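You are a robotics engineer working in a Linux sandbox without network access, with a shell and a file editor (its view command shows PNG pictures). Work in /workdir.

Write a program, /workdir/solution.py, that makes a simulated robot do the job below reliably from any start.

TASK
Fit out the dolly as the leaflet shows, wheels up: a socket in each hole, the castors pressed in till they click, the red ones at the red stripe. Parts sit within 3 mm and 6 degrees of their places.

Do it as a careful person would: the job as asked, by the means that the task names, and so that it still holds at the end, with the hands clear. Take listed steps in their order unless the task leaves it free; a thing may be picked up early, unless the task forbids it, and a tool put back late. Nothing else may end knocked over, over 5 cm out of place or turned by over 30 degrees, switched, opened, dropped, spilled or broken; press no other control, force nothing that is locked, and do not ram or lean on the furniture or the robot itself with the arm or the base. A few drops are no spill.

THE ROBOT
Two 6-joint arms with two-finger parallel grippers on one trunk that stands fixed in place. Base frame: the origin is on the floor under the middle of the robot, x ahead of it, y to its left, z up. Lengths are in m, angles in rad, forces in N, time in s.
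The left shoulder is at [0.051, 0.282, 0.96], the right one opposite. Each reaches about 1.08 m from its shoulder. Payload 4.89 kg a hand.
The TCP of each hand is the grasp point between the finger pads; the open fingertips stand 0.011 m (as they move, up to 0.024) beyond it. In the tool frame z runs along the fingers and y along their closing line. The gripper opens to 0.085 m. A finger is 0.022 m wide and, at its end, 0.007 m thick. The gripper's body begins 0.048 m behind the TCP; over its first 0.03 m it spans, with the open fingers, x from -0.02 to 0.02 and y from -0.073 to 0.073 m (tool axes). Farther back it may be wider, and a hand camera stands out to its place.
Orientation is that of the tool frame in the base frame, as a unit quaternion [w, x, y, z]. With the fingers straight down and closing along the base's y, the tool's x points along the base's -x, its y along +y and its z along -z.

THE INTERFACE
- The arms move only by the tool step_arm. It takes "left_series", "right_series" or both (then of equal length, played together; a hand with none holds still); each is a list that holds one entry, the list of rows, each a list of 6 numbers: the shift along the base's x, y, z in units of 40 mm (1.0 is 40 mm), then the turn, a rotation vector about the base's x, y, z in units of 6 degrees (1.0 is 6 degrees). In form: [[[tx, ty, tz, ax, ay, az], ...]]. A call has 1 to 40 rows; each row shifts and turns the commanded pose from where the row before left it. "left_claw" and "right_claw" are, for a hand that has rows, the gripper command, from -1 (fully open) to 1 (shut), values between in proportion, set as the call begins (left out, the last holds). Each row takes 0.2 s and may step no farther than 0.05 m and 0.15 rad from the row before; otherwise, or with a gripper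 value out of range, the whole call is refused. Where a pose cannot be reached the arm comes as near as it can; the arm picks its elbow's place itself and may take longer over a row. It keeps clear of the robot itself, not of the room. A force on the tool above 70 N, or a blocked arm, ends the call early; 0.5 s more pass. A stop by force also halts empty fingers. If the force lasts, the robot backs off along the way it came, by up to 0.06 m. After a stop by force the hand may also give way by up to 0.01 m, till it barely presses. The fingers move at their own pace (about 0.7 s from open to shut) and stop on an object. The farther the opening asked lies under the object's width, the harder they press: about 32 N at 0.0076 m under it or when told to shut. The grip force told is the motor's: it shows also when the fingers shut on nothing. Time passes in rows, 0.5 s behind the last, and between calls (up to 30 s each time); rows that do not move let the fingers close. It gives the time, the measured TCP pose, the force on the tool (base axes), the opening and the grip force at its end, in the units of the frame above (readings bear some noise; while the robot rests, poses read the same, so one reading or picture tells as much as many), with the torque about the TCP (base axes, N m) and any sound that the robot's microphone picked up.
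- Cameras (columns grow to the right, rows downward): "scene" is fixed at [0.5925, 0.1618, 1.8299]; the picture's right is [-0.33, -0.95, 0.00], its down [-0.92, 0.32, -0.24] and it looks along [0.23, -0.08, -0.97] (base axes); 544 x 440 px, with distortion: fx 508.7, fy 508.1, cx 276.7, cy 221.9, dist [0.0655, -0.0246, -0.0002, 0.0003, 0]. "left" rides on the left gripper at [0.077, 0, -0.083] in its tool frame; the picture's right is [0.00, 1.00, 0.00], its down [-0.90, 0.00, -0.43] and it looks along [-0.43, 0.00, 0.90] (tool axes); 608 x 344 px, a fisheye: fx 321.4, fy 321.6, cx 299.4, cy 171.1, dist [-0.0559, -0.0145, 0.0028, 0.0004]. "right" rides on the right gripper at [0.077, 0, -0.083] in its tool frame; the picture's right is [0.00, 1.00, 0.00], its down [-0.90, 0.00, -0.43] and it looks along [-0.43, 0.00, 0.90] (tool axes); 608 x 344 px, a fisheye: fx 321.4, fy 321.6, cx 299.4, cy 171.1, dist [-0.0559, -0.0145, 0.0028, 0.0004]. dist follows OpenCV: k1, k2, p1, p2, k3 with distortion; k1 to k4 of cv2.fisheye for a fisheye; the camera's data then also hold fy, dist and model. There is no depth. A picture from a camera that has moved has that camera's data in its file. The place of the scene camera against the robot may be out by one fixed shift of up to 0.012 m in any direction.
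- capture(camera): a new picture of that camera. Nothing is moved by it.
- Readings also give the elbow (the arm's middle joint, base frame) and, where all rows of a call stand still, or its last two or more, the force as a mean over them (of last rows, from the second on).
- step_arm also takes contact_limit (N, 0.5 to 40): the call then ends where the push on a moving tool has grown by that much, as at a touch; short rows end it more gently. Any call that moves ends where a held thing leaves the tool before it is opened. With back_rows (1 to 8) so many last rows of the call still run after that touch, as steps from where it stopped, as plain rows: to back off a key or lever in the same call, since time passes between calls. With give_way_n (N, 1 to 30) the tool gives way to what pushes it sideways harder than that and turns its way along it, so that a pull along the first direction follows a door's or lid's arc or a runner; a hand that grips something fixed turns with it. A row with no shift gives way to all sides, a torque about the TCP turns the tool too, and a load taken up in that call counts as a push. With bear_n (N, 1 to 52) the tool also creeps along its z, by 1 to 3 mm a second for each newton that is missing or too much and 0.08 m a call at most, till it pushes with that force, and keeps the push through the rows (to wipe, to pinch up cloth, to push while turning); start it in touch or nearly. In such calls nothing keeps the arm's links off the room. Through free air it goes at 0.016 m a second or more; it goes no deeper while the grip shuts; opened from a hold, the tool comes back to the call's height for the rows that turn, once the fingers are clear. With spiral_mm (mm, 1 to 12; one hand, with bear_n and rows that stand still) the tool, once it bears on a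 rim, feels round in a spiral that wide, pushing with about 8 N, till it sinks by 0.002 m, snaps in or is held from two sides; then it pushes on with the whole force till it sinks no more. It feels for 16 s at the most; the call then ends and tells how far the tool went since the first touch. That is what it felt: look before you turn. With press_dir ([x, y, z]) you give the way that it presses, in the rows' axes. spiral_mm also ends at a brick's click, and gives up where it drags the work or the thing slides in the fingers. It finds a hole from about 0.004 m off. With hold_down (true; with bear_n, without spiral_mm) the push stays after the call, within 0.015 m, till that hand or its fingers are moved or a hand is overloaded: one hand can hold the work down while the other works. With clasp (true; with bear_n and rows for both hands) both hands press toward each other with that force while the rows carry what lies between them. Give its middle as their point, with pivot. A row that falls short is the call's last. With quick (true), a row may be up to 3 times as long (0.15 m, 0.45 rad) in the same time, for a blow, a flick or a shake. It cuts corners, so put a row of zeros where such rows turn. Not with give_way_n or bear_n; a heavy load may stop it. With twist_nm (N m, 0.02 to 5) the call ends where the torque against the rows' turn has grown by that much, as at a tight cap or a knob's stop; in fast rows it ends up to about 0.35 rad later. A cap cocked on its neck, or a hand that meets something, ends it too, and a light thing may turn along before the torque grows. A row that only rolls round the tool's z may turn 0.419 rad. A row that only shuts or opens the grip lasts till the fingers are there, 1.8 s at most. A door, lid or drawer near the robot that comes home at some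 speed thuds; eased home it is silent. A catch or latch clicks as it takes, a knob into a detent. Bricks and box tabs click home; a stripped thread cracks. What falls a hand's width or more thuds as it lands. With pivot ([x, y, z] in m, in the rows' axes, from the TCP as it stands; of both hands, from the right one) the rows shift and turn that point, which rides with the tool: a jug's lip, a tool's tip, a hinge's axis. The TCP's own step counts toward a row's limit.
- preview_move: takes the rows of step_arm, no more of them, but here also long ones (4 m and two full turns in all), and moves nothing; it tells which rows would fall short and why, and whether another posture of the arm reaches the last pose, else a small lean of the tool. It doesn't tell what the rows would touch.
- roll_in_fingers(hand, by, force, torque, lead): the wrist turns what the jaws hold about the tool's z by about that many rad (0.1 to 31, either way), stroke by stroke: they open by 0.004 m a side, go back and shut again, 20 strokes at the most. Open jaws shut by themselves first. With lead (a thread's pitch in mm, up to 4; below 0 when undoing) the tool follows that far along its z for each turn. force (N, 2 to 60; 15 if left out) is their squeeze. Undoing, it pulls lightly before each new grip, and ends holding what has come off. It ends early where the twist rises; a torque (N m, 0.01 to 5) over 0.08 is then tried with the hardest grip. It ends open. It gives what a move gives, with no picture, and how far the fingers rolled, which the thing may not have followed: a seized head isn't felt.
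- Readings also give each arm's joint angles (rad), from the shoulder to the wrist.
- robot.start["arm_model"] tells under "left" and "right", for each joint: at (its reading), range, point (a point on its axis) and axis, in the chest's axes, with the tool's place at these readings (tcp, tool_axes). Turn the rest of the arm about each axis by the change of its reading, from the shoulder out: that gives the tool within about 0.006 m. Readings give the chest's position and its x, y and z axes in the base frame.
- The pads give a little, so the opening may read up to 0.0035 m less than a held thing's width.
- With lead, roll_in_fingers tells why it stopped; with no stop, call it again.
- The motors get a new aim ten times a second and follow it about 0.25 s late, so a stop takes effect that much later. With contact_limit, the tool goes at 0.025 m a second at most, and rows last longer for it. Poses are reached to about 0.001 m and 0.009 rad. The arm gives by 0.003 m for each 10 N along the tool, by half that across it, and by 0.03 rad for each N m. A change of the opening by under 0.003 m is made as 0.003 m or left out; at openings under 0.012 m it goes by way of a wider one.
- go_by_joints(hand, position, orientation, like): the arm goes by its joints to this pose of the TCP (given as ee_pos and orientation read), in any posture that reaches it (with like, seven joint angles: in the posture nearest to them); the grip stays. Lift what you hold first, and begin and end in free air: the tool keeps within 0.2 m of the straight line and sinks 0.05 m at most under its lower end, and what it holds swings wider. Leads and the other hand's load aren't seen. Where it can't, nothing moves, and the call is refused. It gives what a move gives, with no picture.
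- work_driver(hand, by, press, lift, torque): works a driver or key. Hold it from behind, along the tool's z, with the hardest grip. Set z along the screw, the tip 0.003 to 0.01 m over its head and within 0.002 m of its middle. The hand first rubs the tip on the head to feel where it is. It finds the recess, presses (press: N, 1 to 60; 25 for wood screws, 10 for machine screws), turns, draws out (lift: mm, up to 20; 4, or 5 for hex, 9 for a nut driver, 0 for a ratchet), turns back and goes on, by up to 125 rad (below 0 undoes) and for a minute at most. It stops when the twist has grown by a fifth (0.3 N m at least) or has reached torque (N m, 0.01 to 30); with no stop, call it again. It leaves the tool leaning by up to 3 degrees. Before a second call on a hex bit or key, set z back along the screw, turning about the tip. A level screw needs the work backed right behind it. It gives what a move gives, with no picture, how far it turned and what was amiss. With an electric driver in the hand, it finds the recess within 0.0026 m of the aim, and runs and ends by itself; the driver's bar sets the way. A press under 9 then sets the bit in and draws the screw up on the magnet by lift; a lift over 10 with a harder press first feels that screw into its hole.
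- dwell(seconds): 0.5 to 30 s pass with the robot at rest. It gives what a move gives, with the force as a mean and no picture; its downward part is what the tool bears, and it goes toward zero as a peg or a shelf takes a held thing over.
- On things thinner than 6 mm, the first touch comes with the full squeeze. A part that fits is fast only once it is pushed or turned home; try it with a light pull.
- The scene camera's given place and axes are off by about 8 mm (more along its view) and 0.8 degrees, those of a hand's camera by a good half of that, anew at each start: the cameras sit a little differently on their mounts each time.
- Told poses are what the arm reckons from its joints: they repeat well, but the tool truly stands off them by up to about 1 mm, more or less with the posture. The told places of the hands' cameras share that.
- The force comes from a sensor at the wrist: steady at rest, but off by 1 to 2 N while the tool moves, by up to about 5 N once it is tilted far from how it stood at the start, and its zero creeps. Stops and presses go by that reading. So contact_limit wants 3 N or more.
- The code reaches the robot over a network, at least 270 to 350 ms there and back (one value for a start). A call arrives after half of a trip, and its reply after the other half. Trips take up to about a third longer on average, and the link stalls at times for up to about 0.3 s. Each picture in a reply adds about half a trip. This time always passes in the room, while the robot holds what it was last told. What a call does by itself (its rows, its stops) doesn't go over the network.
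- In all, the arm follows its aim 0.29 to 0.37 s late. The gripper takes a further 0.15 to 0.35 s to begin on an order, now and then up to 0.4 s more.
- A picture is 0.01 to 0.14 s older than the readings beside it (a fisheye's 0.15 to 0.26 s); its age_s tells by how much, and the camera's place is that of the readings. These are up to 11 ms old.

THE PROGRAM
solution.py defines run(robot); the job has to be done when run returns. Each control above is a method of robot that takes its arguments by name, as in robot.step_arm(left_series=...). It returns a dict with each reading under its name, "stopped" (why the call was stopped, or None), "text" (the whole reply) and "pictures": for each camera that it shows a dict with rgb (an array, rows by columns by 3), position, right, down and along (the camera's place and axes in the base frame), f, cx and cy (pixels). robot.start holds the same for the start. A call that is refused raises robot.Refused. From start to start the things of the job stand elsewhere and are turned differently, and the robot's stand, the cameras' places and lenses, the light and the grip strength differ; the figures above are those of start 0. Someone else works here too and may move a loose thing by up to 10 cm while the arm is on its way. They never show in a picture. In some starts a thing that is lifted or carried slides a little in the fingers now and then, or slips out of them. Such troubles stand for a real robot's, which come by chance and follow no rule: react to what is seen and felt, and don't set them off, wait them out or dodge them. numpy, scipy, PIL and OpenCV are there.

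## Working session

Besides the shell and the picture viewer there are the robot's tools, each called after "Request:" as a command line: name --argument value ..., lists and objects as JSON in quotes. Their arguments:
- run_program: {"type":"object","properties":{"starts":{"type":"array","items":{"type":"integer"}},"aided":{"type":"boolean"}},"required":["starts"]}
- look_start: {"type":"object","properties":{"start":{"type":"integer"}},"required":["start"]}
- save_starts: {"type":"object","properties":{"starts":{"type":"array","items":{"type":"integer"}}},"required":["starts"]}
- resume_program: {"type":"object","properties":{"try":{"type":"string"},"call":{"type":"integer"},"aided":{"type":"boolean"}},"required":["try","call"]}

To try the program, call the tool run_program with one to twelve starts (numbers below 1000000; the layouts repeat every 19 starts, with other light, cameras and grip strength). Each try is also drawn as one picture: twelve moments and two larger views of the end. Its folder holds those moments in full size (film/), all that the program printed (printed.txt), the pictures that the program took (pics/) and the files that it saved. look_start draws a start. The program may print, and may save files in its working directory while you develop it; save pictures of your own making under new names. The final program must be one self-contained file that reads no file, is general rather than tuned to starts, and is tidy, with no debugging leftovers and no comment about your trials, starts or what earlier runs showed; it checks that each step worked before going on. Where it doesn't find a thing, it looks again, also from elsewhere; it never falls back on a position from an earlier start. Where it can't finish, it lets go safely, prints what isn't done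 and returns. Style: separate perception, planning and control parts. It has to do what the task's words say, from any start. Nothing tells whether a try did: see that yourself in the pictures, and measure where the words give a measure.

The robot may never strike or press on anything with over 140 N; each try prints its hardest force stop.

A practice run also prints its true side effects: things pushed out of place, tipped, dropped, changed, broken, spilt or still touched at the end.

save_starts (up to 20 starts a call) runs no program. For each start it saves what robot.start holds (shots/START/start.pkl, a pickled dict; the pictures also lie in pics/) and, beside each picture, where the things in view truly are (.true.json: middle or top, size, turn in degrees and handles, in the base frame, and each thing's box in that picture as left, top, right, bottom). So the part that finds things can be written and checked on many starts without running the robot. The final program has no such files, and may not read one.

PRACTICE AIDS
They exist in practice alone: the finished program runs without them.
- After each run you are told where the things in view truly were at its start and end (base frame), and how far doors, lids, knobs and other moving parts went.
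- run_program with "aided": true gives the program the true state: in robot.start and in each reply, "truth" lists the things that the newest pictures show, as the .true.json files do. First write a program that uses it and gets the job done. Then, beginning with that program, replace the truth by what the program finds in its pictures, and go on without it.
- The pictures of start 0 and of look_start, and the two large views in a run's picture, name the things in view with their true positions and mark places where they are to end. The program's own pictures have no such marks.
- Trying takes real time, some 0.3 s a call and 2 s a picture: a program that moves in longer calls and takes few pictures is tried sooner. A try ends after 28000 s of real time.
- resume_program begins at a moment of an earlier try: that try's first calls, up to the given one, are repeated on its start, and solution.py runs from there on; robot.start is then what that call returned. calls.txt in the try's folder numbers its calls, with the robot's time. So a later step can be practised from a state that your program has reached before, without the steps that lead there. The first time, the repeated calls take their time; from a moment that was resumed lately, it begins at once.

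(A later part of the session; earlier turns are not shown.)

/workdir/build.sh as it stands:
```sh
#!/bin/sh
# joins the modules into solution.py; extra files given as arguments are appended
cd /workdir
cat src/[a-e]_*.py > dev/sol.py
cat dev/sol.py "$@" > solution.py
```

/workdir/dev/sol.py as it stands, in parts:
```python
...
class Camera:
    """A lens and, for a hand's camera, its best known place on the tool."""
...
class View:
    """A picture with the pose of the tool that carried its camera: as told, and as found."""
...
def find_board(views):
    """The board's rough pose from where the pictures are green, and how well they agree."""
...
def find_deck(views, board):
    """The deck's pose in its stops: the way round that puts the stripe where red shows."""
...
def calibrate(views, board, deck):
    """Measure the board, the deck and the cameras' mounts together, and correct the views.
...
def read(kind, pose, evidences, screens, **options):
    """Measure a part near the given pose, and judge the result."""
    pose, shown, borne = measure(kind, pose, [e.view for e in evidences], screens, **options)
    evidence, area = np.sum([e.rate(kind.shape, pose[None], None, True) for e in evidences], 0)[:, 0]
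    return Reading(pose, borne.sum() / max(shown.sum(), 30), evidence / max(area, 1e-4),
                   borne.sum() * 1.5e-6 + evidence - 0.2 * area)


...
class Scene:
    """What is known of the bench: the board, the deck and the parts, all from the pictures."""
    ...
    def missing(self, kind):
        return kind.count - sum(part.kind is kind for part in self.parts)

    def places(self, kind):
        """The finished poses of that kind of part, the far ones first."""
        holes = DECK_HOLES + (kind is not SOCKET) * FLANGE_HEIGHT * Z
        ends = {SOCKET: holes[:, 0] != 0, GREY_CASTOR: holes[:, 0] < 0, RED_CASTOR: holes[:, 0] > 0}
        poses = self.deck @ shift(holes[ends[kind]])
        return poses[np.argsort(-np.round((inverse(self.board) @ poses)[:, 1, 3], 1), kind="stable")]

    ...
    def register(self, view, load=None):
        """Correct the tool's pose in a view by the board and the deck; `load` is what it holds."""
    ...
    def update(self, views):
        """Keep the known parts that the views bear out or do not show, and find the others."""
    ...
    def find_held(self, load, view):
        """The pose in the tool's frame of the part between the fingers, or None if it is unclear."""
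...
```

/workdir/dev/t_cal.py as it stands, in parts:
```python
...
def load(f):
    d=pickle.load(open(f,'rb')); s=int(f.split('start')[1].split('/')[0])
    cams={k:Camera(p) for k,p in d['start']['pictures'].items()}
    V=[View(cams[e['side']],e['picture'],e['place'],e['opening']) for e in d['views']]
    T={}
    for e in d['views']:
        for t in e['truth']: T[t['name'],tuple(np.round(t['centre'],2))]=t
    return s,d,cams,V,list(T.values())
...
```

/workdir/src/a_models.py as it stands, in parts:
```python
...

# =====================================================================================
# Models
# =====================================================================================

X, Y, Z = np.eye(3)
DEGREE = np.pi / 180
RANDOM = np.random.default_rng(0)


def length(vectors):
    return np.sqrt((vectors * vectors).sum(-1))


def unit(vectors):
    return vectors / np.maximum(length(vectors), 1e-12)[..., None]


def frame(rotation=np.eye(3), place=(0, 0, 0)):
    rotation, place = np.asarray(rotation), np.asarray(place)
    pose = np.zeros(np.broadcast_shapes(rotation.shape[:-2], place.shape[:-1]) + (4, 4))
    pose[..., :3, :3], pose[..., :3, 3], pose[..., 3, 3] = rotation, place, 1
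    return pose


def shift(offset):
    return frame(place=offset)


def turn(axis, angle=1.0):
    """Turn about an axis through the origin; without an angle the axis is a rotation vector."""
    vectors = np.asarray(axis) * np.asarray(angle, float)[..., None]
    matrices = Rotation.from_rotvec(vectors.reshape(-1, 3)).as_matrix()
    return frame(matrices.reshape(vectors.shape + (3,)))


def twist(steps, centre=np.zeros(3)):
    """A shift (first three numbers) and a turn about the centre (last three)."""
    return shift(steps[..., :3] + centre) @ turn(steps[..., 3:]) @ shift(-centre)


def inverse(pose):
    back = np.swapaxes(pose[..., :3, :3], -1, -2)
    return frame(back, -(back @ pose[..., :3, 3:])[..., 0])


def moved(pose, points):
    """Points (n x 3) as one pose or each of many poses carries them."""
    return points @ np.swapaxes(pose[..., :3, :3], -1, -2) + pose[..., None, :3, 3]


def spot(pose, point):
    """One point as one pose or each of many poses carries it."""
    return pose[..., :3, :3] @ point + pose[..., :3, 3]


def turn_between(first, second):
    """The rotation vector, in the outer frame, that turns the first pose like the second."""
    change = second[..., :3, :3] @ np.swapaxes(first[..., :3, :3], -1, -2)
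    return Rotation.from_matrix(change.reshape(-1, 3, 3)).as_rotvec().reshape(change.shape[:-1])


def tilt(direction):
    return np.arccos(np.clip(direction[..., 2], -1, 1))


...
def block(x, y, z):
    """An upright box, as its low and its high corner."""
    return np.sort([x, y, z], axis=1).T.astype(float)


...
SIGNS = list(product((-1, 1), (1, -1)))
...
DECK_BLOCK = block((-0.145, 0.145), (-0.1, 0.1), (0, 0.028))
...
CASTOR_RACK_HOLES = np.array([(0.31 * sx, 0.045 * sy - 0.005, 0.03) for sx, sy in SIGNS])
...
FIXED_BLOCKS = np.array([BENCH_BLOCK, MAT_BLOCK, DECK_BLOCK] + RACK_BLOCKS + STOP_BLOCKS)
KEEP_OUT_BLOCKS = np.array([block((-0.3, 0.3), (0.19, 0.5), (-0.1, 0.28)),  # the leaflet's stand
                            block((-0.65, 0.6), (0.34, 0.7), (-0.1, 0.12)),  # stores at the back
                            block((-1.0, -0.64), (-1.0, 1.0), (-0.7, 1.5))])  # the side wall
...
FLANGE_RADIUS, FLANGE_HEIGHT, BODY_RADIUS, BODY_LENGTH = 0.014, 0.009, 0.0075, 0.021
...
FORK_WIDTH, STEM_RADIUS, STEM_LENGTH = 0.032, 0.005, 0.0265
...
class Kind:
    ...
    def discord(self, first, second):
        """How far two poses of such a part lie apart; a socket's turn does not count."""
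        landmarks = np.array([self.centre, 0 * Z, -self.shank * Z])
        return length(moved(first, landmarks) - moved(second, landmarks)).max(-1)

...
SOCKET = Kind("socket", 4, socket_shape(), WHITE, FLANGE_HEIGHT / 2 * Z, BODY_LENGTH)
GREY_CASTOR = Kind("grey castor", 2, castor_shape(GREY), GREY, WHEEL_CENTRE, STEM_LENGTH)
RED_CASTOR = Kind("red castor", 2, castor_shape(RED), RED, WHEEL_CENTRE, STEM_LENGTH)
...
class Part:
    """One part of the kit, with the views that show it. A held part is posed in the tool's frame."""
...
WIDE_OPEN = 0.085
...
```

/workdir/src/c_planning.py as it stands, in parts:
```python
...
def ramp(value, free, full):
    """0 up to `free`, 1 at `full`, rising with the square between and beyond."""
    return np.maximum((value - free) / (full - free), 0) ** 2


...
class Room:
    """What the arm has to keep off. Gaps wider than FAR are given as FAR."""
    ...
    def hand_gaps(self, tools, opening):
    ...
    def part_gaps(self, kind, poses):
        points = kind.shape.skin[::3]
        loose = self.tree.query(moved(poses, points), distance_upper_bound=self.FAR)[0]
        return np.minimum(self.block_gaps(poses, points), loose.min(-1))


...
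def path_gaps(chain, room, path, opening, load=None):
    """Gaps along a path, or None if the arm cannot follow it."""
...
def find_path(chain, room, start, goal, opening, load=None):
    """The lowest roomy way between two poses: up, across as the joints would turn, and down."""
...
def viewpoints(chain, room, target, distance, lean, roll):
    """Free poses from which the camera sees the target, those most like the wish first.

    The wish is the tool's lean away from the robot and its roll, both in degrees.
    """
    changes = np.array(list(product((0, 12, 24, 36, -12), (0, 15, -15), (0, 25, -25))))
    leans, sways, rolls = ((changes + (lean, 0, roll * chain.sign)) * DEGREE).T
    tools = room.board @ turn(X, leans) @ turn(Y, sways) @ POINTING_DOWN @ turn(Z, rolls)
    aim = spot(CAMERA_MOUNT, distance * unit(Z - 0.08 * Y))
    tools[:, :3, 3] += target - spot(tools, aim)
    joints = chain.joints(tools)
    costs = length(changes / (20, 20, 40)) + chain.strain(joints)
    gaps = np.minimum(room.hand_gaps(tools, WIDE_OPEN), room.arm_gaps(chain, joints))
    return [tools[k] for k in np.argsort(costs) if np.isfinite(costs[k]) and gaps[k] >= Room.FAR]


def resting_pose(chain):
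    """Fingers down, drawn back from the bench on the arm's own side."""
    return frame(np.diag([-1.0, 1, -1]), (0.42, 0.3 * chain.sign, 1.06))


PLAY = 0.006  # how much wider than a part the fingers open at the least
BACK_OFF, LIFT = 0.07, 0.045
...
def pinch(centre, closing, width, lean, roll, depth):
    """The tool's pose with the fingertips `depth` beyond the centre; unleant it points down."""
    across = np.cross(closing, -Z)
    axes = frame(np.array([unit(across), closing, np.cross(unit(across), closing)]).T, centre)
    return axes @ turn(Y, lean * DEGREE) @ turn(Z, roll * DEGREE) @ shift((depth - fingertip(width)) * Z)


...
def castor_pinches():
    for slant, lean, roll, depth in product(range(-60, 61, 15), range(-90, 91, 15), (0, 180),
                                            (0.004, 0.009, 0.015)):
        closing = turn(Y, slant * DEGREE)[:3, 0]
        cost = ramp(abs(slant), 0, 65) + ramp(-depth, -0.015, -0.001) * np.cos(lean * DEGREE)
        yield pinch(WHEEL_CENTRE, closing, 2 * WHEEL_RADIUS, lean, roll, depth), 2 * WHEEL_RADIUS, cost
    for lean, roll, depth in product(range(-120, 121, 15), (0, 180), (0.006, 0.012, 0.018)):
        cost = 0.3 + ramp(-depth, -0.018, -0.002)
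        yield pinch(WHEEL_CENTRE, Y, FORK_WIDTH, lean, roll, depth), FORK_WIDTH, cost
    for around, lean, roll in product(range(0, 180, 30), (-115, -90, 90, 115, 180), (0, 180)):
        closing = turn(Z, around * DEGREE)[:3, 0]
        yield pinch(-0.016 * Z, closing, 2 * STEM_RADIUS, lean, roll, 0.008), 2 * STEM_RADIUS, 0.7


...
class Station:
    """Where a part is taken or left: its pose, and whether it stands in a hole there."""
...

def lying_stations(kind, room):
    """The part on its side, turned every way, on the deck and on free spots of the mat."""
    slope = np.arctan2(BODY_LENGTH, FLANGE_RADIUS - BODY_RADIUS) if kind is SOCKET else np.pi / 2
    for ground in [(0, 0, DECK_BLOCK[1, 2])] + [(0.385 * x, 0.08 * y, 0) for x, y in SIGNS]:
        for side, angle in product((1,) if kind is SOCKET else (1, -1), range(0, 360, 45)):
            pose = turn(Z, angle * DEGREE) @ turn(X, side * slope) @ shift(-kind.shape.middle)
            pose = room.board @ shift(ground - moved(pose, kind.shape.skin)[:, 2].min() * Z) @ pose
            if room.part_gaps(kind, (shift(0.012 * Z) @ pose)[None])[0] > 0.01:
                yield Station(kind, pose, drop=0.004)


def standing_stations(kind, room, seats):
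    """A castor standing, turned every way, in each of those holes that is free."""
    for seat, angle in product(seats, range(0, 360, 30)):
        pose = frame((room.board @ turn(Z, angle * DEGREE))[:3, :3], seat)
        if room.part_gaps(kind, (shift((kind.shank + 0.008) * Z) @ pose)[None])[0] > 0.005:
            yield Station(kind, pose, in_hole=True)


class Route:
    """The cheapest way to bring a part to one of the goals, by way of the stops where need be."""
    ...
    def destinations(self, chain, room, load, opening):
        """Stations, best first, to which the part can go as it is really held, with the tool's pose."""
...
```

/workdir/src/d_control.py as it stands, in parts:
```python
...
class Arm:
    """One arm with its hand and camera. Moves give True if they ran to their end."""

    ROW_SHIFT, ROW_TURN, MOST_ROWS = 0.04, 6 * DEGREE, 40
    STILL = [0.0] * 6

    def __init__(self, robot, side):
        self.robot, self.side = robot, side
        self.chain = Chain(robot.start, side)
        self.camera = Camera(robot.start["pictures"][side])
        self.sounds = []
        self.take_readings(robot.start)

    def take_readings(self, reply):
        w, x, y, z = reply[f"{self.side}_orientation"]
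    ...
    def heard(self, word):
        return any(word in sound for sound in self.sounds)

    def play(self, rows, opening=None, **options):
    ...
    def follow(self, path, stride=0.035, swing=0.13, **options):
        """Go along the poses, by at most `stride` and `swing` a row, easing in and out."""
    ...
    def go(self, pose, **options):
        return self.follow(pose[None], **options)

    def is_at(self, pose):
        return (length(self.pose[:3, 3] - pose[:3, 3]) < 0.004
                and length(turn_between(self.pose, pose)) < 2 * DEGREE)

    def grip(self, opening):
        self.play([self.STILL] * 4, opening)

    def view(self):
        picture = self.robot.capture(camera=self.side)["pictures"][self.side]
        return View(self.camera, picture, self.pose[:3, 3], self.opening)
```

View /workdir/v/a.png

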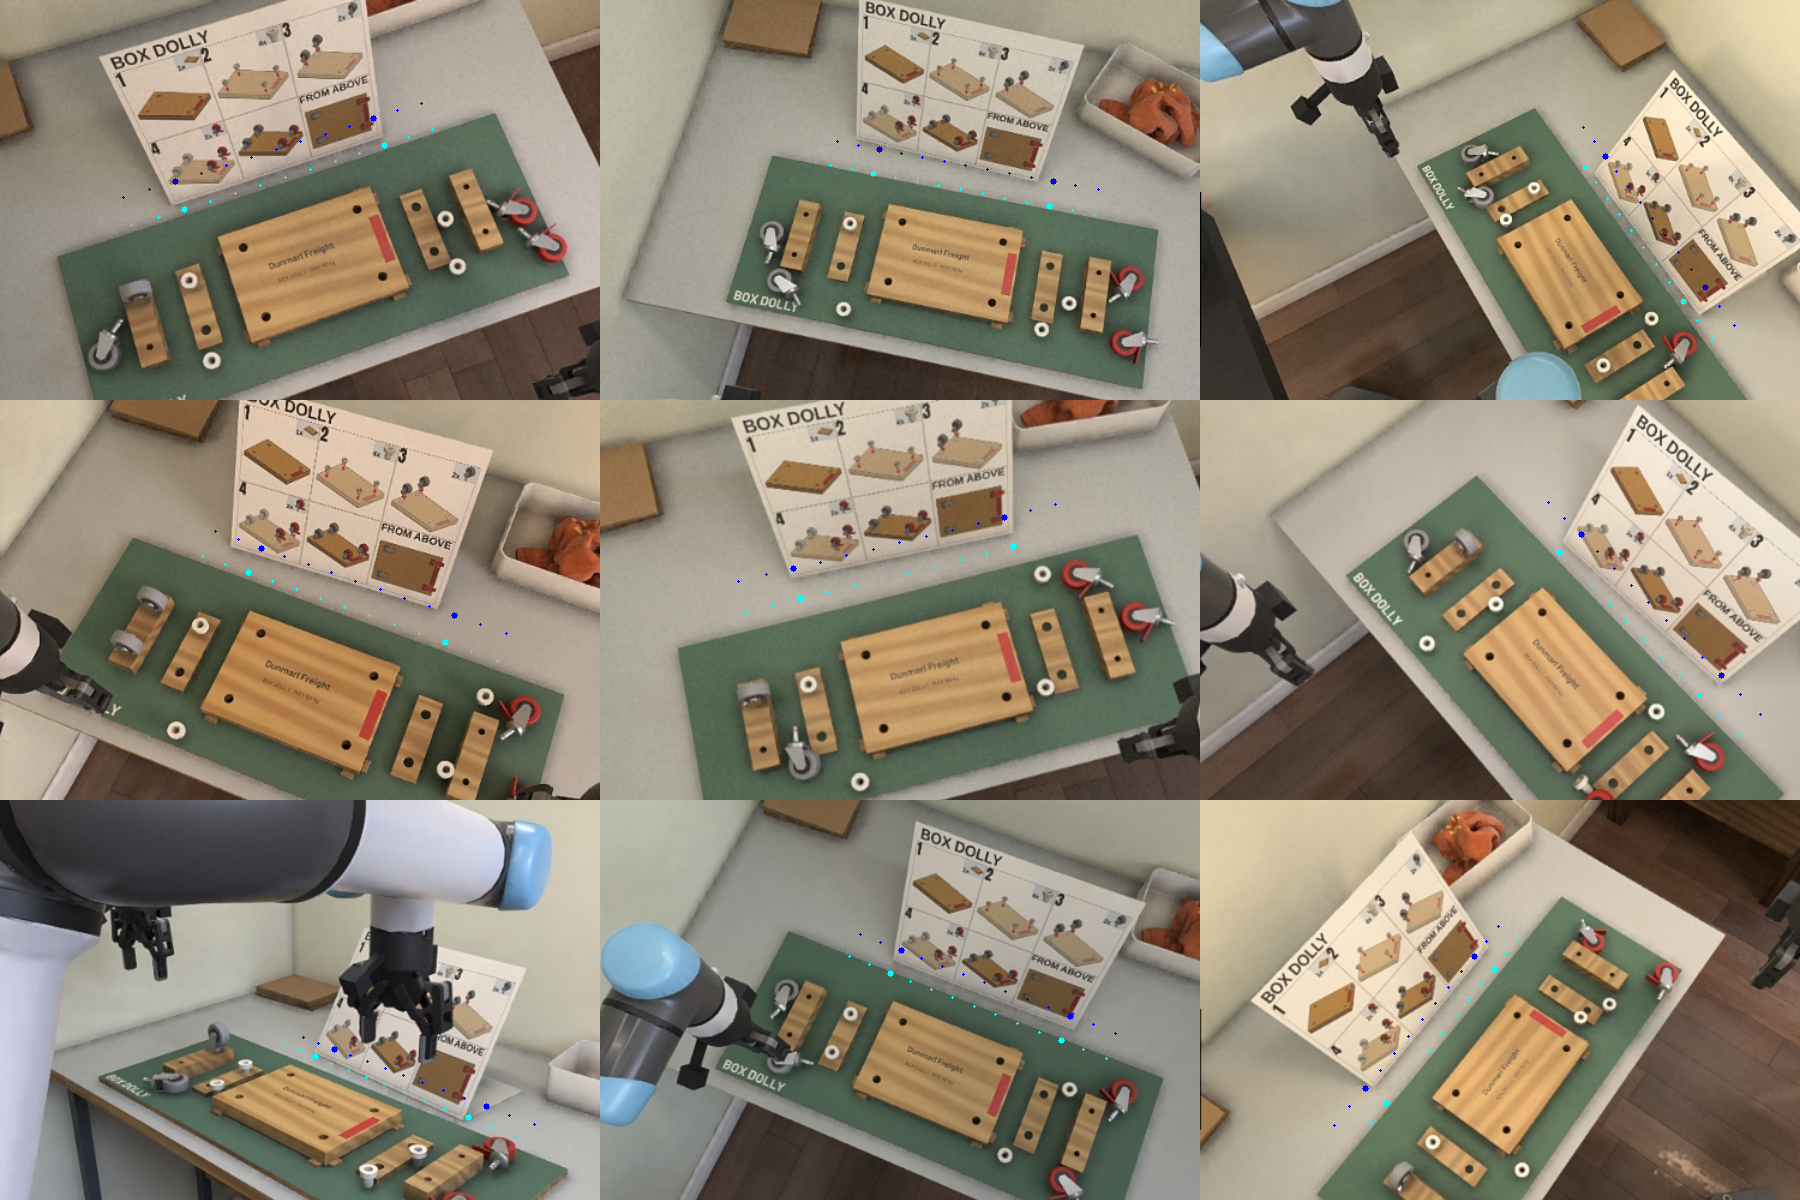

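```bash
cd /workdir && python - <<'EOF'
p='src/a_models.py'; s=open(p).read()
s=s.replace('''KEEP_OUT_BLOCKS = np.array([block((-0.3, 0.3), (0.19, 0.5), (-0.1, 0.28)),  # the leaflet's stand
''','''KEEP_OUT_BLOCKS = np.array([block((-0.27, 0.27), (0.19, 0.5), (-0.1, 0.12)),  # the leaflet's foot
                            block((-0.27, 0.27), (0.225, 0.5), (0.1, 0.28)),  # its top leans back
''')
open(p,'w').write(s)
p='src/c_planning.py'; s=open(p).read()
s=s.replace('''    for around, lean, roll in product(range(0, 180, 30), (-115, -90, 90, 115, 180), (0, 180)):
        closing = turn(Z, around * DEGREE)[:3, 0]
        yield pinch(-0.016 * Z, closing, 2 * STEM_RADIUS, lean, roll, 0.008), 2 * STEM_RADIUS, 0.7
''','''    for around, lean, roll, down in product(range(0, 180, 30), (-115, -90, 90, 115, 180), (0, 180),
                                            (0.015, 0.021, 0.027)):
        closing, cost = turn(Z, around * DEGREE)[:3, 0], 0.7 + ramp(down, 0.015, 0.027)
        yield pinch(-down * Z, closing, 2 * STEM_RADIUS, lean, roll, 0.007), 2 * STEM_RADIUS, cost
''')
s+='''

def best_opening(room, tool, width):
    """The opening that leaves the fingers most room both from the part and from other things."""
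    poses = tool @ shift(np.outer((0, -0.02, -0.04), Z))
    return max((width + play for play in (0.013, 0.011, 0.009, PLAY)),
               key=lambda opening: min((opening - width) / 2, room.hand_gaps(poses, opening).min()))


def swivel_path(chain, room, start, goal, axis_point, opening):
    """The way from one pose to another by turning about an upright axis, or None."""
    angle = turn_between(start, goal)[2]
    for sweep in (angle, angle - np.copysign(2 * np.pi, angle)):
        path = twist(np.outer(np.linspace(0, sweep, 36), [0, 0, 0, 0, 0, 1]), axis_point) @ start
        gaps = path_gaps(chain, room, path, opening)
        if gaps is not None and gaps.min() > 0.002:
            return path
    return None
'''
open(p,'w').write(s)

p='src/d_control.py'; s=open(p).read()
s=s.replace('''        self.sounds = []
''','''        self.sounds = []
        self.load = None
        self.drift = np.eye(4)  # the pose that the arm tells, as a change of its true pose
''')
s=s.replace('''    def view(self):
        picture''','''    def feel_to(self, pose, limit=6.0, stride=0.005):
        """Go straight to a pose, but stop at a touch."""
        return self.go(pose, stride=stride, contact_limit=limit)

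    def push(self, offset):
        steps = max(1, int(np.ceil(length(offset) / 0.004)))
        return self.play([[*(offset / steps / self.ROW_SHIFT).tolist(), 0, 0, 0]] * steps + [self.STILL] * 2)

    def lower_into(self, seated):
        """Lower the load into a hole, feeling for it if it meets the rim. Gives the way left."""
        for _ in range(3):
            self.feel_to(frame(seated[:3, :3], [*self.pose[:2, 3], seated[2, 3] - 0.0015]), 4, 0.0025)
            if self.pose[2, 3] - seated[2, 3] < 0.003 or self.opening < 0.005:
                break
            before = self.pose[2, 3]
            self.play([self.STILL] * 4, bear_n=10, spiral_mm=4, press_dir=[0, 0, -1])
            if before - self.pose[2, 3] < 0.002:
                break
        return self.pose[2, 3] - seated[2, 3]

    def press_to_click(self):
        """Press the load down, harder step by step, until it clicks; then ease off."""
        self.sounds.clear()
        top, rest, pressed = self.pose[2, 3], self.force[2], 0.0
        for step in [0.009] + [0.003] * 12:
            pressed += step
            if not self.push(-step * Z) or self.heard("snap") or self.force[2] - rest > 42:
                break
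        for _ in range(4):
            if self.force[2] - rest < 3:
                break
            self.push((self.force[2] - rest - 1) / self.STIFFNESS * Z)
        return self.heard("snap") and not self.heard("pop")

    def view(self):
        picture''')
s=s.replace('''    STILL = [0.0] * 6
''','''    STILL = [0.0] * 6
    STIFFNESS = 2200  # newtons for each metre that the commanded pose lies off, at the most
''')
s=s.replace('''        top, rest, pressed = self.pose[2, 3], self.force[2], 0.0
        for step in [0.009] + [0.003] * 12:
            pressed += step
''','''        rest = self.force[2]
        for step in [0.006] + [0.003] * 12:
''')
open(p,'w').write(s)

open('src/e_job.py','w').write('''

# =====================================================================================
# The job
# =====================================================================================

class Setback(Exception):
    """A move did not go as planned. The job frees the hand, looks again and goes on."""


class Stuck(Exception):
    """The job cannot go on."""


# Views as (how far out on the arm's own side, how far ahead, distance, lean, roll).
SURVEY = [(0.3, -0.02, 0.32, 0, 0), (0.3, 0, 0.31, 0, 90), (0.27, 0, 0.3, 20, 155),
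          (0.28, 0, 0.31, 0, -90), (0.08, 0, 0.3, 15, 0)]
WIDER_SURVEY = [(0.45, -0.1, 0.3, 0, 45), (0.45, 0.08, 0.3, 15, -45), (0.4, 0, 0.33, 10, 135),
                (0.25, 0.13, 0.3, 20, 60), (0.15, 0.1, 0.3, 20, -60), (0.15, -0.12, 0.3, 0, 120)]
INSPECTION = [(0.1, 0, 0.27, 5, 0), (0.1, 0, 0.27, 15, 90), (0.08, 0, 0.27, 15, -110)]


@dataclass(eq=False)
class Step:
    """One part to be fitted: a kind, and which of that kind's places."""
    kind: Kind
    index: int
    clicked: bool = False


class Job:
    MOST_MOVES = 60

    def __init__(self, robot):
        self.robot = robot
        self.arms = [Arm(robot, side) for side in ("left", "right")]
        self.arm = self.arms[0]
        self.scene = None
        self.steps = [Step(kind, index) for kind in (SOCKET, GREY_CASTOR, RED_CASTOR)
                      for index in range(kind.count)]
        self.shunned = []  # poses of the tool at which a grasp has failed
        self.trouble_spot = None

    def do(self):
        self.find_everything()
        inspected = False
        for _ in range(self.MOST_MOVES):
            step = next((step for step in self.steps if not self.is_done(step)), None)
            if step is None and inspected:
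                return
            inspected = step is None
            try:
                self.inspect() if step is None else self.advance(step)
            except Setback as setback:
                print(f"Looking again: {setback}.")
                inspected = False
                self.free_hand()
                self.look_again()
        raise Stuck("too many attempts have failed")

    def finish(self):
        """Leave the hands empty and clear, and tell what is not done."""
        if self.scene is not None:
            self.free_hand()
            self.rest()
        for step in self.steps:
            if self.scene is None or not self.is_done(step):
                print(f"Not done: {step.kind.name} {step.index + 1} of {step.kind.count}.")

    # What is done

    def place_of(self, step):
        return self.scene.places(step.kind)[step.index]

    def part_at(self, kind, place):
        """The part of that kind that stands in the hole of a place, if any."""
        return next((part for part in self.scene.parts if part.kind is kind
                     and length(part.pose[:3, 3] - place[:3, 3]) < 0.006
                     and tilt(part.pose[:3, 2]) < 10 * DEGREE), None)

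    def is_done(self, step):
        place = self.place_of(step)
        part = self.part_at(step.kind, place)
        if part is None or length(part.pose[:3, 3] - place[:3, 3]) > 0.0025:
            return False
        if step.kind is SOCKET:
            return tilt(part.pose[:3, 2]) < 5 * DEGREE
        return step.clicked and length(turn_between(part.pose, place)) < 5.5 * DEGREE

    # Moving about

    def room(self, without=None):
        return Room(self.scene.board, [part for part in self.scene.parts if part is not without])

    def use(self, arm):
        """Only one arm is over the bench at a time."""
        if arm is not self.arm:
            self.rest()
            self.arm = arm

    def rest(self):
        if not self.travel(resting_pose(self.arm.chain)):
            self.arm.feel_to(shift(0.08 * Z) @ self.arm.pose)
            self.travel(resting_pose(self.arm.chain))

    def travel(self, goal, opening=None):
        """Take a free way to a pose; the opening, if given, is set before. True on arrival."""
        arm = self.arm
        if opening is None and arm.is_at(goal):
            return True
        path = find_path(arm.chain, self.room(), arm.pose, goal, max(arm.opening, opening or 0), arm.load)
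        pace = {} if arm.load is None else {"stride": 0.025, "swing": 0.1}
        return path is not None and arm.follow(path, opening=opening, **pace) and arm.is_at(goal)

    # Looking

    def look(self):
        """A view from where the hand is, which also tells how the arm's readings are off there."""
        view = self.scene.register(self.arm.view(), self.arm.load)
        self.arm.drift = view.told @ inverse(view.tool)
        return view

    def visit(self, arm, wishes):
        """Bring the arm's camera to each of the wished views that it can reach."""
        self.use(arm)
        for aside, ahead, *wish in wishes:
            target = spot(self.scene.board, np.array([-aside * arm.chain.sign, ahead, 0.01]))
            if any(self.travel(pose) for pose in viewpoints(arm.chain, self.room(), target, *wish)[:5]):
                if arm.opening < WIDE_OPEN - 0.005:
                    arm.grip(WIDE_OPEN)
                yield arm

    def find_everything(self):
        views = [View(Camera(picture), picture) for picture in self.robot.start["pictures"].values()]
        for arm in self.arms:
            arm.go(resting_pose(arm.chain))
        for attempt in range(3):
            board, agreement = find_board(views)
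            if agreement > 0.15:
                self.scene = Scene(board, board)
                views = [arm.view() for each in self.arms for arm in self.visit(each, SURVEY)]
                board, deck, support = calibrate(views, board, find_deck(views, board))
                if support > 0.5:
                    self.scene = Scene(board, deck)
                    self.scene.update(views)
                    return self.search(views, [WIDER_SURVEY])
                self.rest()
            picture = self.robot.capture(camera="scene")["pictures"]["scene"]
            views = views[3 * (attempt == 0):] + [View(Camera(picture), picture)]
            for arm in self.arms:
                arm.go(shift(0.06 * Z) @ turn(Y, 0) @ resting_pose(arm.chain) @ turn(Y, 0.3 + 0.15 * attempt))
                views.append(arm.view())
        self.scene = None
        raise Stuck("the deck was not found")

    def search(self, views, surveys):
        """Go on looking, with either arm, until all the parts are found."""
        for wishes, arm in product(surveys, sorted(self.arms, key=lambda arm: arm is not self.arm)):
            if len(self.scene.parts) < len(self.steps):
                views += [self.look() for _ in self.visit(arm, wishes)]
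                self.scene.update(views)

    def look_again(self):
        """Look round the spot where things went wrong, and farther if a part is still missing."""
        x, y, _ = spot(inverse(self.scene.board), self.trouble_spot)
        wishes = [(-x * self.arm.chain.sign, y, 0.28, lean, roll)
                  for lean, roll in ((0, 0), (10, 100), (10, -100))]
        views = [self.look() for _ in self.visit(self.arm, wishes)]
        self.scene.update(views)
        self.search(views, [SURVEY, WIDER_SURVEY])

    def inspect(self):
        views = [self.look() for arm in sorted(self.arms, key=lambda arm: arm is not self.arm)
                 for _ in self.visit(arm, INSPECTION)]
        self.scene.update(views)
        self.search(views, [SURVEY, WIDER_SURVEY])

    # Choosing the next move

    def loose_parts(self):
        fitted = [self.part_at(step.kind, self.place_of(step)) for step in self.steps if self.is_done(step)]
        return [part for part in self.scene.parts if part not in fitted]

    def route(self, part, goals, stops):
        return Route([arm.chain for arm in self.arms], self.room(part), part, goals, stops, self.shunned)

    def resting_places(self, part):
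        """Where a part may be put down on its way."""
        room, stations = self.room(part), []
        if part.kind is not SOCKET:
            stations += standing_stations(part.kind, room, moved(self.scene.board, CASTOR_RACK_HOLES))
        return stations + list(lying_stations(part.kind, room))

    def choose_route(self, step):
        """The best way to get on with a step: by way of its own hole alone, or of other stops."""
        kind, place = step.kind, self.place_of(step)
        goal = Station(kind, place, True, drop=0.011 * (kind is SOCKET), pressed=kind is not SOCKET)
        standing = self.part_at(kind, place)
        parts = [standing] if standing else [part for part in self.loose_parts() if part.kind is kind]
        if not parts:
            raise Stuck(f"a {kind.name} is nowhere to be seen")
        for roundabout, good_enough in ((False, 4), (True, np.inf)):
            routes = []
            for part in parts:
                stops = [] if kind is SOCKET else list(standing_stations(kind, self.room(part), [place[:3, 3]]))
                routes.append(self.route(part, [goal], stops + (self.resting_places(part) if roundabout else [])))
            best = min(routes, key=lambda route: route.cost + 5 * length(route.part.centre - place[:3, 3]))
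            if best.cost < good_enough:
                return best
        return self.route_to_clear(parts)

    def route_to_clear(self, hemmed_in):
        """A way to move off a loose part that keeps the fingers from the wanted ones."""
        for wanted, part in product(hemmed_in, self.loose_parts()):
            if part is not wanted and length(part.centre - wanted.centre) < 0.1:
                goals = [station for station in self.resting_places(part)
                         if length(station.pose[:3, 3] - wanted.centre) > 0.12]
                route = self.route(part, goals, []) if goals else None
                if route is not None and np.isfinite(route.cost):
                    return route
        raise Stuck(f"there is no way to take hold of a {hemmed_in[0].kind.name}")

    # Handling a part

    def advance(self, step):
        """Bring a part one move nearer to the step's place."""
        step.clicked = False
        route = self.choose_route(step)
        place = self.place_of(step)
        swivels = step.kind is not SOCKET and route.part is self.part_at(step.kind, place)
        self.use(self.arms[route.arm])
        self.take(route)
        station = self.swivel(route) if swivels else None
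        if station is None:
            self.lift()
            station = self.deliver(route)
        if station.pressed:
            step.clicked = self.arm.press_to_click()
        self.leave(station)

    def take(self, route):
        arm, part = self.arm, route.part
        self.trouble_spot = part.centre
        room, grasp = self.room(part), route.grasp
        opening = best_opening(room, part.pose @ grasp, route.width)
        self.shunned.append(part.pose @ grasp)
        if not self.travel(part.pose @ grasp @ shift(-BACK_OFF * Z), opening):
            raise Setback(f"the hand did not get to the {part.kind.name}")
        tool = part.pose @ grasp
        if not self.scene.confirm(part, self.look()):
            self.shunned.pop()
            self.scene.parts.remove(part)
            raise Setback(f"the {part.kind.name} is not where it was")
        tool = arm.drift @ same_grasp(part, tool, grasp)
        if not (arm.feel_to(tool @ shift(-0.04 * Z)) and arm.feel_to(tool, stride=0.004)):
            raise Setback(f"the fingers met something on their way round the {part.kind.name}")
        arm.grip(0)
        if abs(arm.opening - route.width) > 0.004:
            arm.grip(opening)
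            raise Setback(f"the fingers did not shut on the {part.kind.name} as they should")
        self.shunned.pop()
        self.scene.parts.remove(part)
        arm.load = Part(part.kind, inverse(arm.pose) @ arm.drift @ part.pose)

    def check_load(self):
        """Make sure that the part is still held, and measure how."""
        arm = self.arm
        self.trouble_spot = arm.pose[:3, 3]
        if arm.opening < 0.005:
            raise Setback(f"the {arm.load.kind.name} has left the fingers")
        pose = self.scene.find_held(arm.load, self.look())
        if pose is None:
            raise Setback(f"it does not show how the {arm.load.kind.name} is held")
        arm.load.pose = pose

    def lift(self):
        arm = self.arm
        top = shift(LIFT * Z) @ arm.pose
        if not arm.feel_to(top, 12) and arm.opening > 0.005 and not arm.feel_to(top, 12):
            raise Setback(f"the {arm.load.kind.name} does not come free")
        self.check_load()

    def swivel(self, route):
        """Turn a castor that stands in its socket to its final direction, if the arm can."""
        arm, goal = self.arm, route.goals[0]
        if not any(station is goal for station, _ in route.destinations(arm.chain, self.room(), arm.load, arm.opening)):
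            return None
        for _ in range(3):
            wanted = arm.drift @ goal.pose @ inverse(arm.load.pose)
            path = swivel_path(arm.chain, self.room(), arm.pose, wanted, spot(arm.drift, goal.pose[:3, 3]), arm.opening)
            if path is None:
                return None
            arm.follow(path, stride=0.01, swing=0.1)
            self.check_load()
            if abs(turn_between(arm.pose @ arm.load.pose, arm.drift @ goal.pose)[2]) < 2 * DEGREE:
                return goal
        raise Setback("the castor does not turn as it should")

    def deliver(self, route):
        """Carry the part to the best station for it, and lower it there."""
        arm, kind = self.arm, self.arm.load.kind
        for _ in range(5):
            for station, tool in route.destinations(arm.chain, self.room(), arm.load, arm.opening)[:4]:
                hover = shift(((kind.shank if station.in_hole else 0.01) + 0.012) * Z)
                if find_path(arm.chain, self.room(), arm.pose, hover @ tool, arm.opening, arm.load) is not None:
                    break
            else:
                raise Setback(f"the {kind.name} cannot be put in as it is held")
            pose = tool @ arm.load.pose
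            arrived = self.travel(hover @ tool)
            self.check_load()
            if not arrived or kind.discord(tool @ arm.load.pose, pose) > 0.004:
                continue
            tool = arm.drift @ pose @ inverse(arm.load.pose)
            arm.feel_to(shift(-0.006 * Z) @ hover @ tool)
            if not station.in_hole:
                arm.feel_to(shift(-0.002 * Z) @ tool, 4, 0.0025)
                return station
            if arm.lower_into(tool) < 0.005 and arm.opening > 0.005:
                return station
            if arm.opening > 0.005:
                arm.feel_to(hover @ tool, 12)
            self.check_load()
        raise Setback(f"the {kind.name} does not go into its hole")

    def let_go(self):
        """Open the fingers just enough, and draw them back."""
        arm = self.arm
        true_pose = inverse(arm.drift) @ arm.pose
        arm.grip(min(best_opening(self.room(), true_pose, arm.opening), WIDE_OPEN))
        arm.load = None
        arm.feel_to(arm.pose @ shift(-BACK_OFF * Z), 10)

    def leave(self, station):
        """Let go of the part at a station, and see that it stays there."""
        arm = self.arm
        pose = inverse(arm.drift) @ arm.pose @ arm.load.pose
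        if station.in_hole:
            pose = frame(turn(Z, np.arctan2(pose[1, 0], pose[0, 0]))[:3, :3], station.pose[:3, 3])
        part = Part(arm.load.kind, pose)
        self.trouble_spot = part.centre
        self.let_go()
        self.scene.parts.append(part)
        if not station.in_hole:
            self.look_again()
        elif not self.scene.confirm(part, self.look()):
            self.scene.parts.remove(part)
            raise Setback(f"the {part.kind.name} does not show where it was left")

    def free_hand(self):
        """Put down whatever the hand still holds, as gently as may be, and draw back."""
        arm = self.arm
        if arm.load is not None and arm.opening > 0.005:
            room = self.room()
            for ground in free_spots(room):
                below = moved(arm.pose @ arm.load.pose, arm.load.kind.shape.skin)
                hover = shift(ground + 0.04 * Z - [*below.mean(0)[:2], below[:, 2].min()]) @ arm.pose
                if self.travel(hover):
                    break
            arm.feel_to(shift(-0.15 * Z) @ arm.pose, 4, 0.004)
            self.trouble_spot = arm.pose[:3, 3]
            self.let_go()
        elif arm.pose[2, 3] < self.scene.board[2, 3] + 0.11:
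            arm.feel_to(arm.pose @ shift(-0.05 * Z), 10)
        arm.load = None


def run(robot):
    job = Job(robot)
    try:
        job.do()
    except Stuck as reason:
        print(f"Stopping: {reason}.")
    job.finish()
''')
p='src/c_planning.py'; s=open(p).read()
s=s.replace('''def lying_stations(kind, room):
    """The part on its side, turned every way, on the deck and on free spots of the mat."""
    slope = np.arctan2(BODY_LENGTH, FLANGE_RADIUS - BODY_RADIUS) if kind is SOCKET else np.pi / 2
    for ground in [(0, 0, DECK_BLOCK[1, 2])] + [(0.385 * x, 0.08 * y, 0) for x, y in SIGNS]:
        for side, angle in product((1,) if kind is SOCKET else (1, -1), range(0, 360, 45)):
            pose = turn(Z, angle * DEGREE) @ turn(X, side * slope) @ shift(-kind.shape.middle)
            pose = room.board @ shift(ground - moved(pose, kind.shape.skin)[:, 2].min() * Z) @ pose
            if room.part_gaps(kind, (shift(0.012 * Z) @ pose)[None])[0] > 0.01:
                yield Station(kind, pose, drop=0.004)
''','''def free_spots(room):
    """Flat spots on the deck and on the mat where a part may be laid down."""
    spots = moved(room.board, np.array([(0, -0.02, DECK_BLOCK[1, 2])]
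                                       + [(0.385 * x, -0.08 * y, 0) for x, y in SIGNS]))
    return spots[room.tree.query(spots + 0.015 * Z)[0] > 0.05]


def lying_stations(kind, room):
    """The part on its side, turned every way, on each free spot."""
    slope = np.arctan2(BODY_LENGTH, FLANGE_RADIUS - BODY_RADIUS) if kind is SOCKET else np.pi / 2
    sides = (1,) if kind is SOCKET else (1, -1)
    for ground, side, angle in product(free_spots(room)[:3], sides, range(0, 360, 45)):
        pose = turn(Z, angle * DEGREE) @ turn(X, side * slope) @ shift(-kind.shape.middle)
        pose = shift(ground - moved(pose, kind.shape.skin)[:, 2].min() * Z) @ pose
        if room.part_gaps(kind, (shift(0.012 * Z) @ pose)[None])[0] > 0.008:
            yield Station(kind, pose, drop=0.004)
''')
s+='''

def same_grasp(part, tool, grasp):
    """The tool's pose for a grasp on a part measured anew; a socket's turn does not count."""
    spins = turn(Z, np.arange(-180, 180, 0.5 if part.kind is SOCKET else 360)[::1] * DEGREE + np.pi * (part.kind is not SOCKET))
    tools = part.pose @ spins @ grasp
    return tools[length(turn_between(tools, tool)).argmin()]
'''
open(p,'w').write(s)
EOF
cat > dev/hook.py <<'EOF'


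# ---- practice only
import pickle, time
VERBOSE = True
def TRACE(name, where, r):
    if VERBOSE: print('   ', name, np.round(where, 3 if np.ndim(where) else 1), 'e%.2f c%.2f' % (r.edges, r.colours))
class Logged:
    def __init__(self, robot):
        self.robot, self.start, self.shots, self.calls, self.t = robot, robot.start, [], 0, 0
    def capture(self, **kw):
        self.calls += 1
        r = self.robot.capture(**kw); self.last_truth = r.get('truth'); return r
    def step_arm(self, **kw):
        self.calls += 1
        r = self.robot.step_arm(**kw); self.t = r['t']
        h = 'left' if 'left_series' in kw else 'right'
        if r['stopped'] or 'heard' in r['text']:
            print('    #%d' % self.calls, h[0], np.round(r[h + '_ee_pos'], 4), 'F', r[h + '_contact_force'], 'w', r[h + '_grip_width'], str(r['stopped'])[:70], [l for l in r['text'].splitlines() if l.startswith('heard')])
        return r
MID = {SOCKET: np.array([0, 0, -0.006]), GREY_CASTOR: np.array([0.011, 0, 0.0195]), RED_CASTOR: np.array([0.017, 0, 0.0195])}
NAMES = {SOCKET: 'castor socket', GREY_CASTOR: 'grey castor', RED_CASTOR: 'red braked castor'}
def versus(robot, kind, pose):
    T = [t for t in (robot.last_truth or []) if t['name'] == NAMES[kind]]
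    if not T: return ''
    c = spot(pose, MID[kind]); t = min(T, key=lambda t: length(c - t['centre']))
    yaw = np.degrees(np.arctan2(pose[1, 0], pose[0, 0]))
    return 'err %s yaw %.0f tilt %.0f/%.0f' % (np.round((c - t['centre']) * 1000, 1), 0 if kind is SOCKET else (yaw - t['yaw'] + 180) % 360 - 180, tilt(pose[:3, 2]) / DEGREE, t['tilt'])
def _wrap():
    take, held, confirm, leave, lower = Job.take, Scene.find_held, Scene.confirm, Job.leave, Arm.lower_into
    def take2(self, route):
        p = route.part
        print('#%d t%.0f take %s %s %s cost %.1f w%.0f lean %.0f' % (self.robot.calls, self.robot.t, p.kind.name, np.round(spot(inverse(self.scene.board), p.centre) * 1000), self.arm.side, route.cost, route.width * 1000, tilt(-(p.pose @ route.grasp)[:3, 2]) / DEGREE))
        take(self, route)
    def held2(self, load, view):
        before = load.pose; r = held(self, load, view)
        ROBOT.shots.append(dict(tag='held', call=ROBOT.calls, rgb=view.rgb, side=[a.side for a in JOB.arms if a.camera is view.camera][0], tool=view.tool, mm=view.millimetres, kind=load.kind.name, before=view.tool @ before, after=None if r is None else view.tool @ r, truth=ROBOT.last_truth, parts=[(p.kind.name, p.pose) for p in self.parts]))
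        if r is not None and ROBOT.last_truth: print('        ', versus(ROBOT, load.kind, view.tool @ r), '| before', versus(ROBOT, load.kind, view.tool @ before))
        return r
    def confirm2(self, part, view):
        before = part.pose; r = confirm(self, part, view)
        ROBOT.shots.append(dict(tag='confirm', call=ROBOT.calls, rgb=view.rgb, side=[a.side for a in JOB.arms if a.camera is view.camera][0], tool=view.tool, mm=view.millimetres, kind=part.kind.name, before=before, after=part.pose if r else None, truth=ROBOT.last_truth, parts=[(p.kind.name, p.pose) for p in self.parts if p is not part]))
        if ROBOT.last_truth: print('        ', versus(ROBOT, part.kind, part.pose), 'reg', np.round((view.tool - view.told)[:3, 3] * 1000, 1))
        return r
    def leave2(self, station):
        print('    leave', 'pressed' if station.pressed else 'hole' if station.in_hole else 'lying', np.round(spot(inverse(self.scene.board), station.pose[:3, 3]) * 1000), 'lean %.0f' % (tilt(-self.arm.pose[:3, 2]) / DEGREE), 'F', self.arm.force)
        leave(self, station)
    def lower2(self, seated):
        r = lower(self, seated); print('    lowered, left %.1f' % (r * 1000), np.round((self.pose - seated)[:2, 3] * 1000, 1)); return r
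    Job.take, Scene.find_held, Scene.confirm, Job.leave, Arm.lower_into = take2, held2, confirm2, leave2, lower2
_wrap()
def run(robot):
    global ROBOT, JOB
    import io, contextlib, traceback
    ROBOT = Logged(robot); JOB = job = Job(ROBOT); t0 = time.time(); out = io.StringIO()
    with contextlib.redirect_stdout(out):
        try:
            try: job.do()
            except Stuck as reason: print(f"Stopping: {reason}.")
            job.finish()
        except Exception: print(traceback.format_exc())
    open('log.txt', 'w').write(out.getvalue())
    lines = out.getvalue().splitlines()
    print('\n'.join(l[:110] for l in lines if l.startswith(('Looking', 'Stopping', 'Not done', 'Traceback')))[-700:])
    print('moves %d calls %d t %.0f real %.0f' % (sum(' take ' in l for l in lines), ROBOT.calls, ROBOT.t, time.time() - t0))
    if job.scene: pickle.dump(dict(shots=ROBOT.shots, board=job.scene.board, deck=job.scene.deck, cams={a.side: {k: v for k, v in vars(a.camera).items() if k != 'rays'} for a in job.arms}), open('shots.pkl', 'wb'))
EOF
./build.sh dev/hook.py; python -c "import solution"; cd dev; python t_plan.py 68 69 63| tail -n +4
```

```text
6 14s sL c0.8 w28 l0>0 | sR c0.8 w28 l0>0 | gL c2.0 w50 l30>61* | gL c0.1 w50 l14>15 | gL c1.9 w50 l16>74* | gL c0.0 w50 l0>0 | rR c2.2 w50 l31>61* | rR c0.3 w50 l14>14 | rR c5.3 w50 l1>0~ | rL c1.8 w50 l29>59* | rR c0.0 w50 l0>0
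11 18s sL c0.8 w28 l0>0 | sR c0.8 w28 l0>0 | gL c2.5 w50 l16>79# | gL c0.0 w50 l15>15 | NONE | rR c0.0 w50 l23>15 | rR c5.5 w10 l0>0~ | rR c1.8 w50 l29>59* | rR c0.0 w50 l14>14
12 10s sL c0.8 w28 l0>0 | sR c0.9 w28 l10>9 | gL c0.0 w50 l14>14 | gL c2.7 w50 l22>75* | gL c0.0 w50 l0>0 | rR c2.5 w50 l30>61* | rR c0.1 w50 l0>0 | rR c2.6 w50 l0>89* | rR c0.1 w50 l21>21
```

Request:
run_program --starts '[9]' --aided true

```text
start 9: the program ran to its end; ended at 6 s after 2 calls; force stops 0; side effects: none; picture: runs/011_start9/film.png
truly, at the start (base frame, m): castor socket middle [0.845, 0.215, 0.767], turned -90.0 degrees; castor socket middle [0.656, 0.165, 0.767], turned 171.0 degrees; castor socket middle [0.908, -0.298, 0.767], turned 101.0 degrees; castor socket middle [0.762, -0.274, 0.767], turned 53.0 degrees; grey castor middle [0.845, 0.299, 0.801], turned -90.0 degrees; grey castor middle [0.755, 0.299, 0.801], turned -90.0 degrees; red braked castor middle [0.897, -0.354, 0.767], turned 58.0 degrees; red braked castor middle [0.766, -0.398, 0.767], turned 16.0 degrees; dolly deck middle [0.805, 0.0, 0.766], turned -90.0 degrees; green work board middle [0.805, 0.0, 0.761], turned -90.0 degrees
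truly, at the end (base frame, m): castor socket middle [0.845, 0.215, 0.767], turned -90.0 degrees; castor socket middle [0.656, 0.165, 0.767], turned 171.0 degrees; castor socket middle [0.908, -0.298, 0.767], turned 101.0 degrees; castor socket middle [0.762, -0.274, 0.767], turned 53.0 degrees; grey castor middle [0.845, 0.299, 0.801], turned -90.0 degrees; grey castor middle [0.755, 0.299, 0.801], turned -90.0 degrees; red braked castor middle [0.897, -0.354, 0.767], turned 58.0 degrees; red braked castor middle [0.766, -0.398, 0.767], turned 16.0 degrees
Traceback (most recent call last):
moves 0 calls 2 t 6 real 1
```

```bash
cd /workdir && tail -12 runs/011_start9/log.txt
```

```text
  File "solution.py", line 1495, in do
    self.find_everything()
    ~~~~~~~~~~~~~~~~~~~~^^
  File "solution.py", line 1592, in find_everything
    board, deck, support = calibrate(views, board, find_deck(views, board))
                                                   ~~~~~~~~~^^^^^^^^^^^^^^
  File "solution.py", line 581, in find_deck
    return max([board, board @ turn(Z, np.pi)], key=redness)
  File "solution.py", line 579, in redness
    tones = np.concatenate([sample(view.tones, view.pixels(points))[0] for view in views])
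ValueError: need at least one array to concatenate
```

```bash
cd /workdir && sed -i 's/and gaps\[k\] >= Room.FAR\]/and gaps[k] > 0.015]/' src/c_planning.py && ./build.sh dev/hook.py && wc src/*
```

```text
  370  2006 16931 src/a_models.py
  580  3442 29991 src/b_perception.py
  393  2468 20115 src/c_planning.py
  107   532  5051 src/d_control.py
  374  1819 16803 src/e_job.py
 1824 10267 88891 total
```

Request:
run_program --starts '[9]' --aided true

```text
start 9: the program ran to its end; ended at 1384 s after 449 calls; force stops 0; side effects: none; picture: runs/012_start9/film.png
truly, at the start (base frame, m): castor socket middle [0.845, 0.215, 0.767], turned -90.0 degrees; castor socket middle [0.656, 0.165, 0.767], turned 171.0 degrees; castor socket middle [0.908, -0.298, 0.767], turned 101.0 degrees; castor socket middle [0.762, -0.274, 0.767], turned 53.0 degrees; grey castor middle [0.845, 0.299, 0.801], turned -90.0 degrees; grey castor middle [0.755, 0.299, 0.801], turned -90.0 degrees; red braked castor middle [0.897, -0.354, 0.767], turned 58.0 degrees; red braked castor middle [0.766, -0.398, 0.767], turned 16.0 degrees; dolly deck middle [0.805, 0.0, 0.766], turned -90.0 degrees; green work board middle [0.805, 0.0, 0.761], turned -90.0 degrees
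truly, at the end (base frame, m): castor socket middle [0.872, 0.109, 0.774], turned 44.0 degrees; castor socket middle [0.74, 0.109, 0.774], turned -105.0 degrees; castor socket middle [0.871, -0.108, 0.774], turned 117.0 degrees; castor socket middle [0.739, -0.112, 0.787], turned 149.0 degrees; grey castor middle [0.74, 0.098, 0.809], turned -89.0 degrees; grey castor middle [0.873, 0.097, 0.81], turned -84.0 degrees; red braked castor middle [0.835, 0.326, 0.801], turned 121.0 degrees; red braked castor middle [0.871, -0.125, 0.809], turned -89.0 degrees
Looking again: the fingers did not shut on the socket as they should.
Looking again: the grey castor does not show where it was left.
Looking again: the grey castor is not where it was.
Looking again: the grey castor does not show where it was left.
Looking again: it does not show how the red castor is held.
Looking again: it does not show how the red castor is held.
Looking again: the red castor does not show where it was left.
Stopping: there is no way to take hold of a socket.
Not done: socket 1 of 4.
Not done: socket 4 of 4.
Not done: grey castor 1 of 2.
Not done: red castor 2 of 2.
moves 17 calls 449 t 1384 real 659
```

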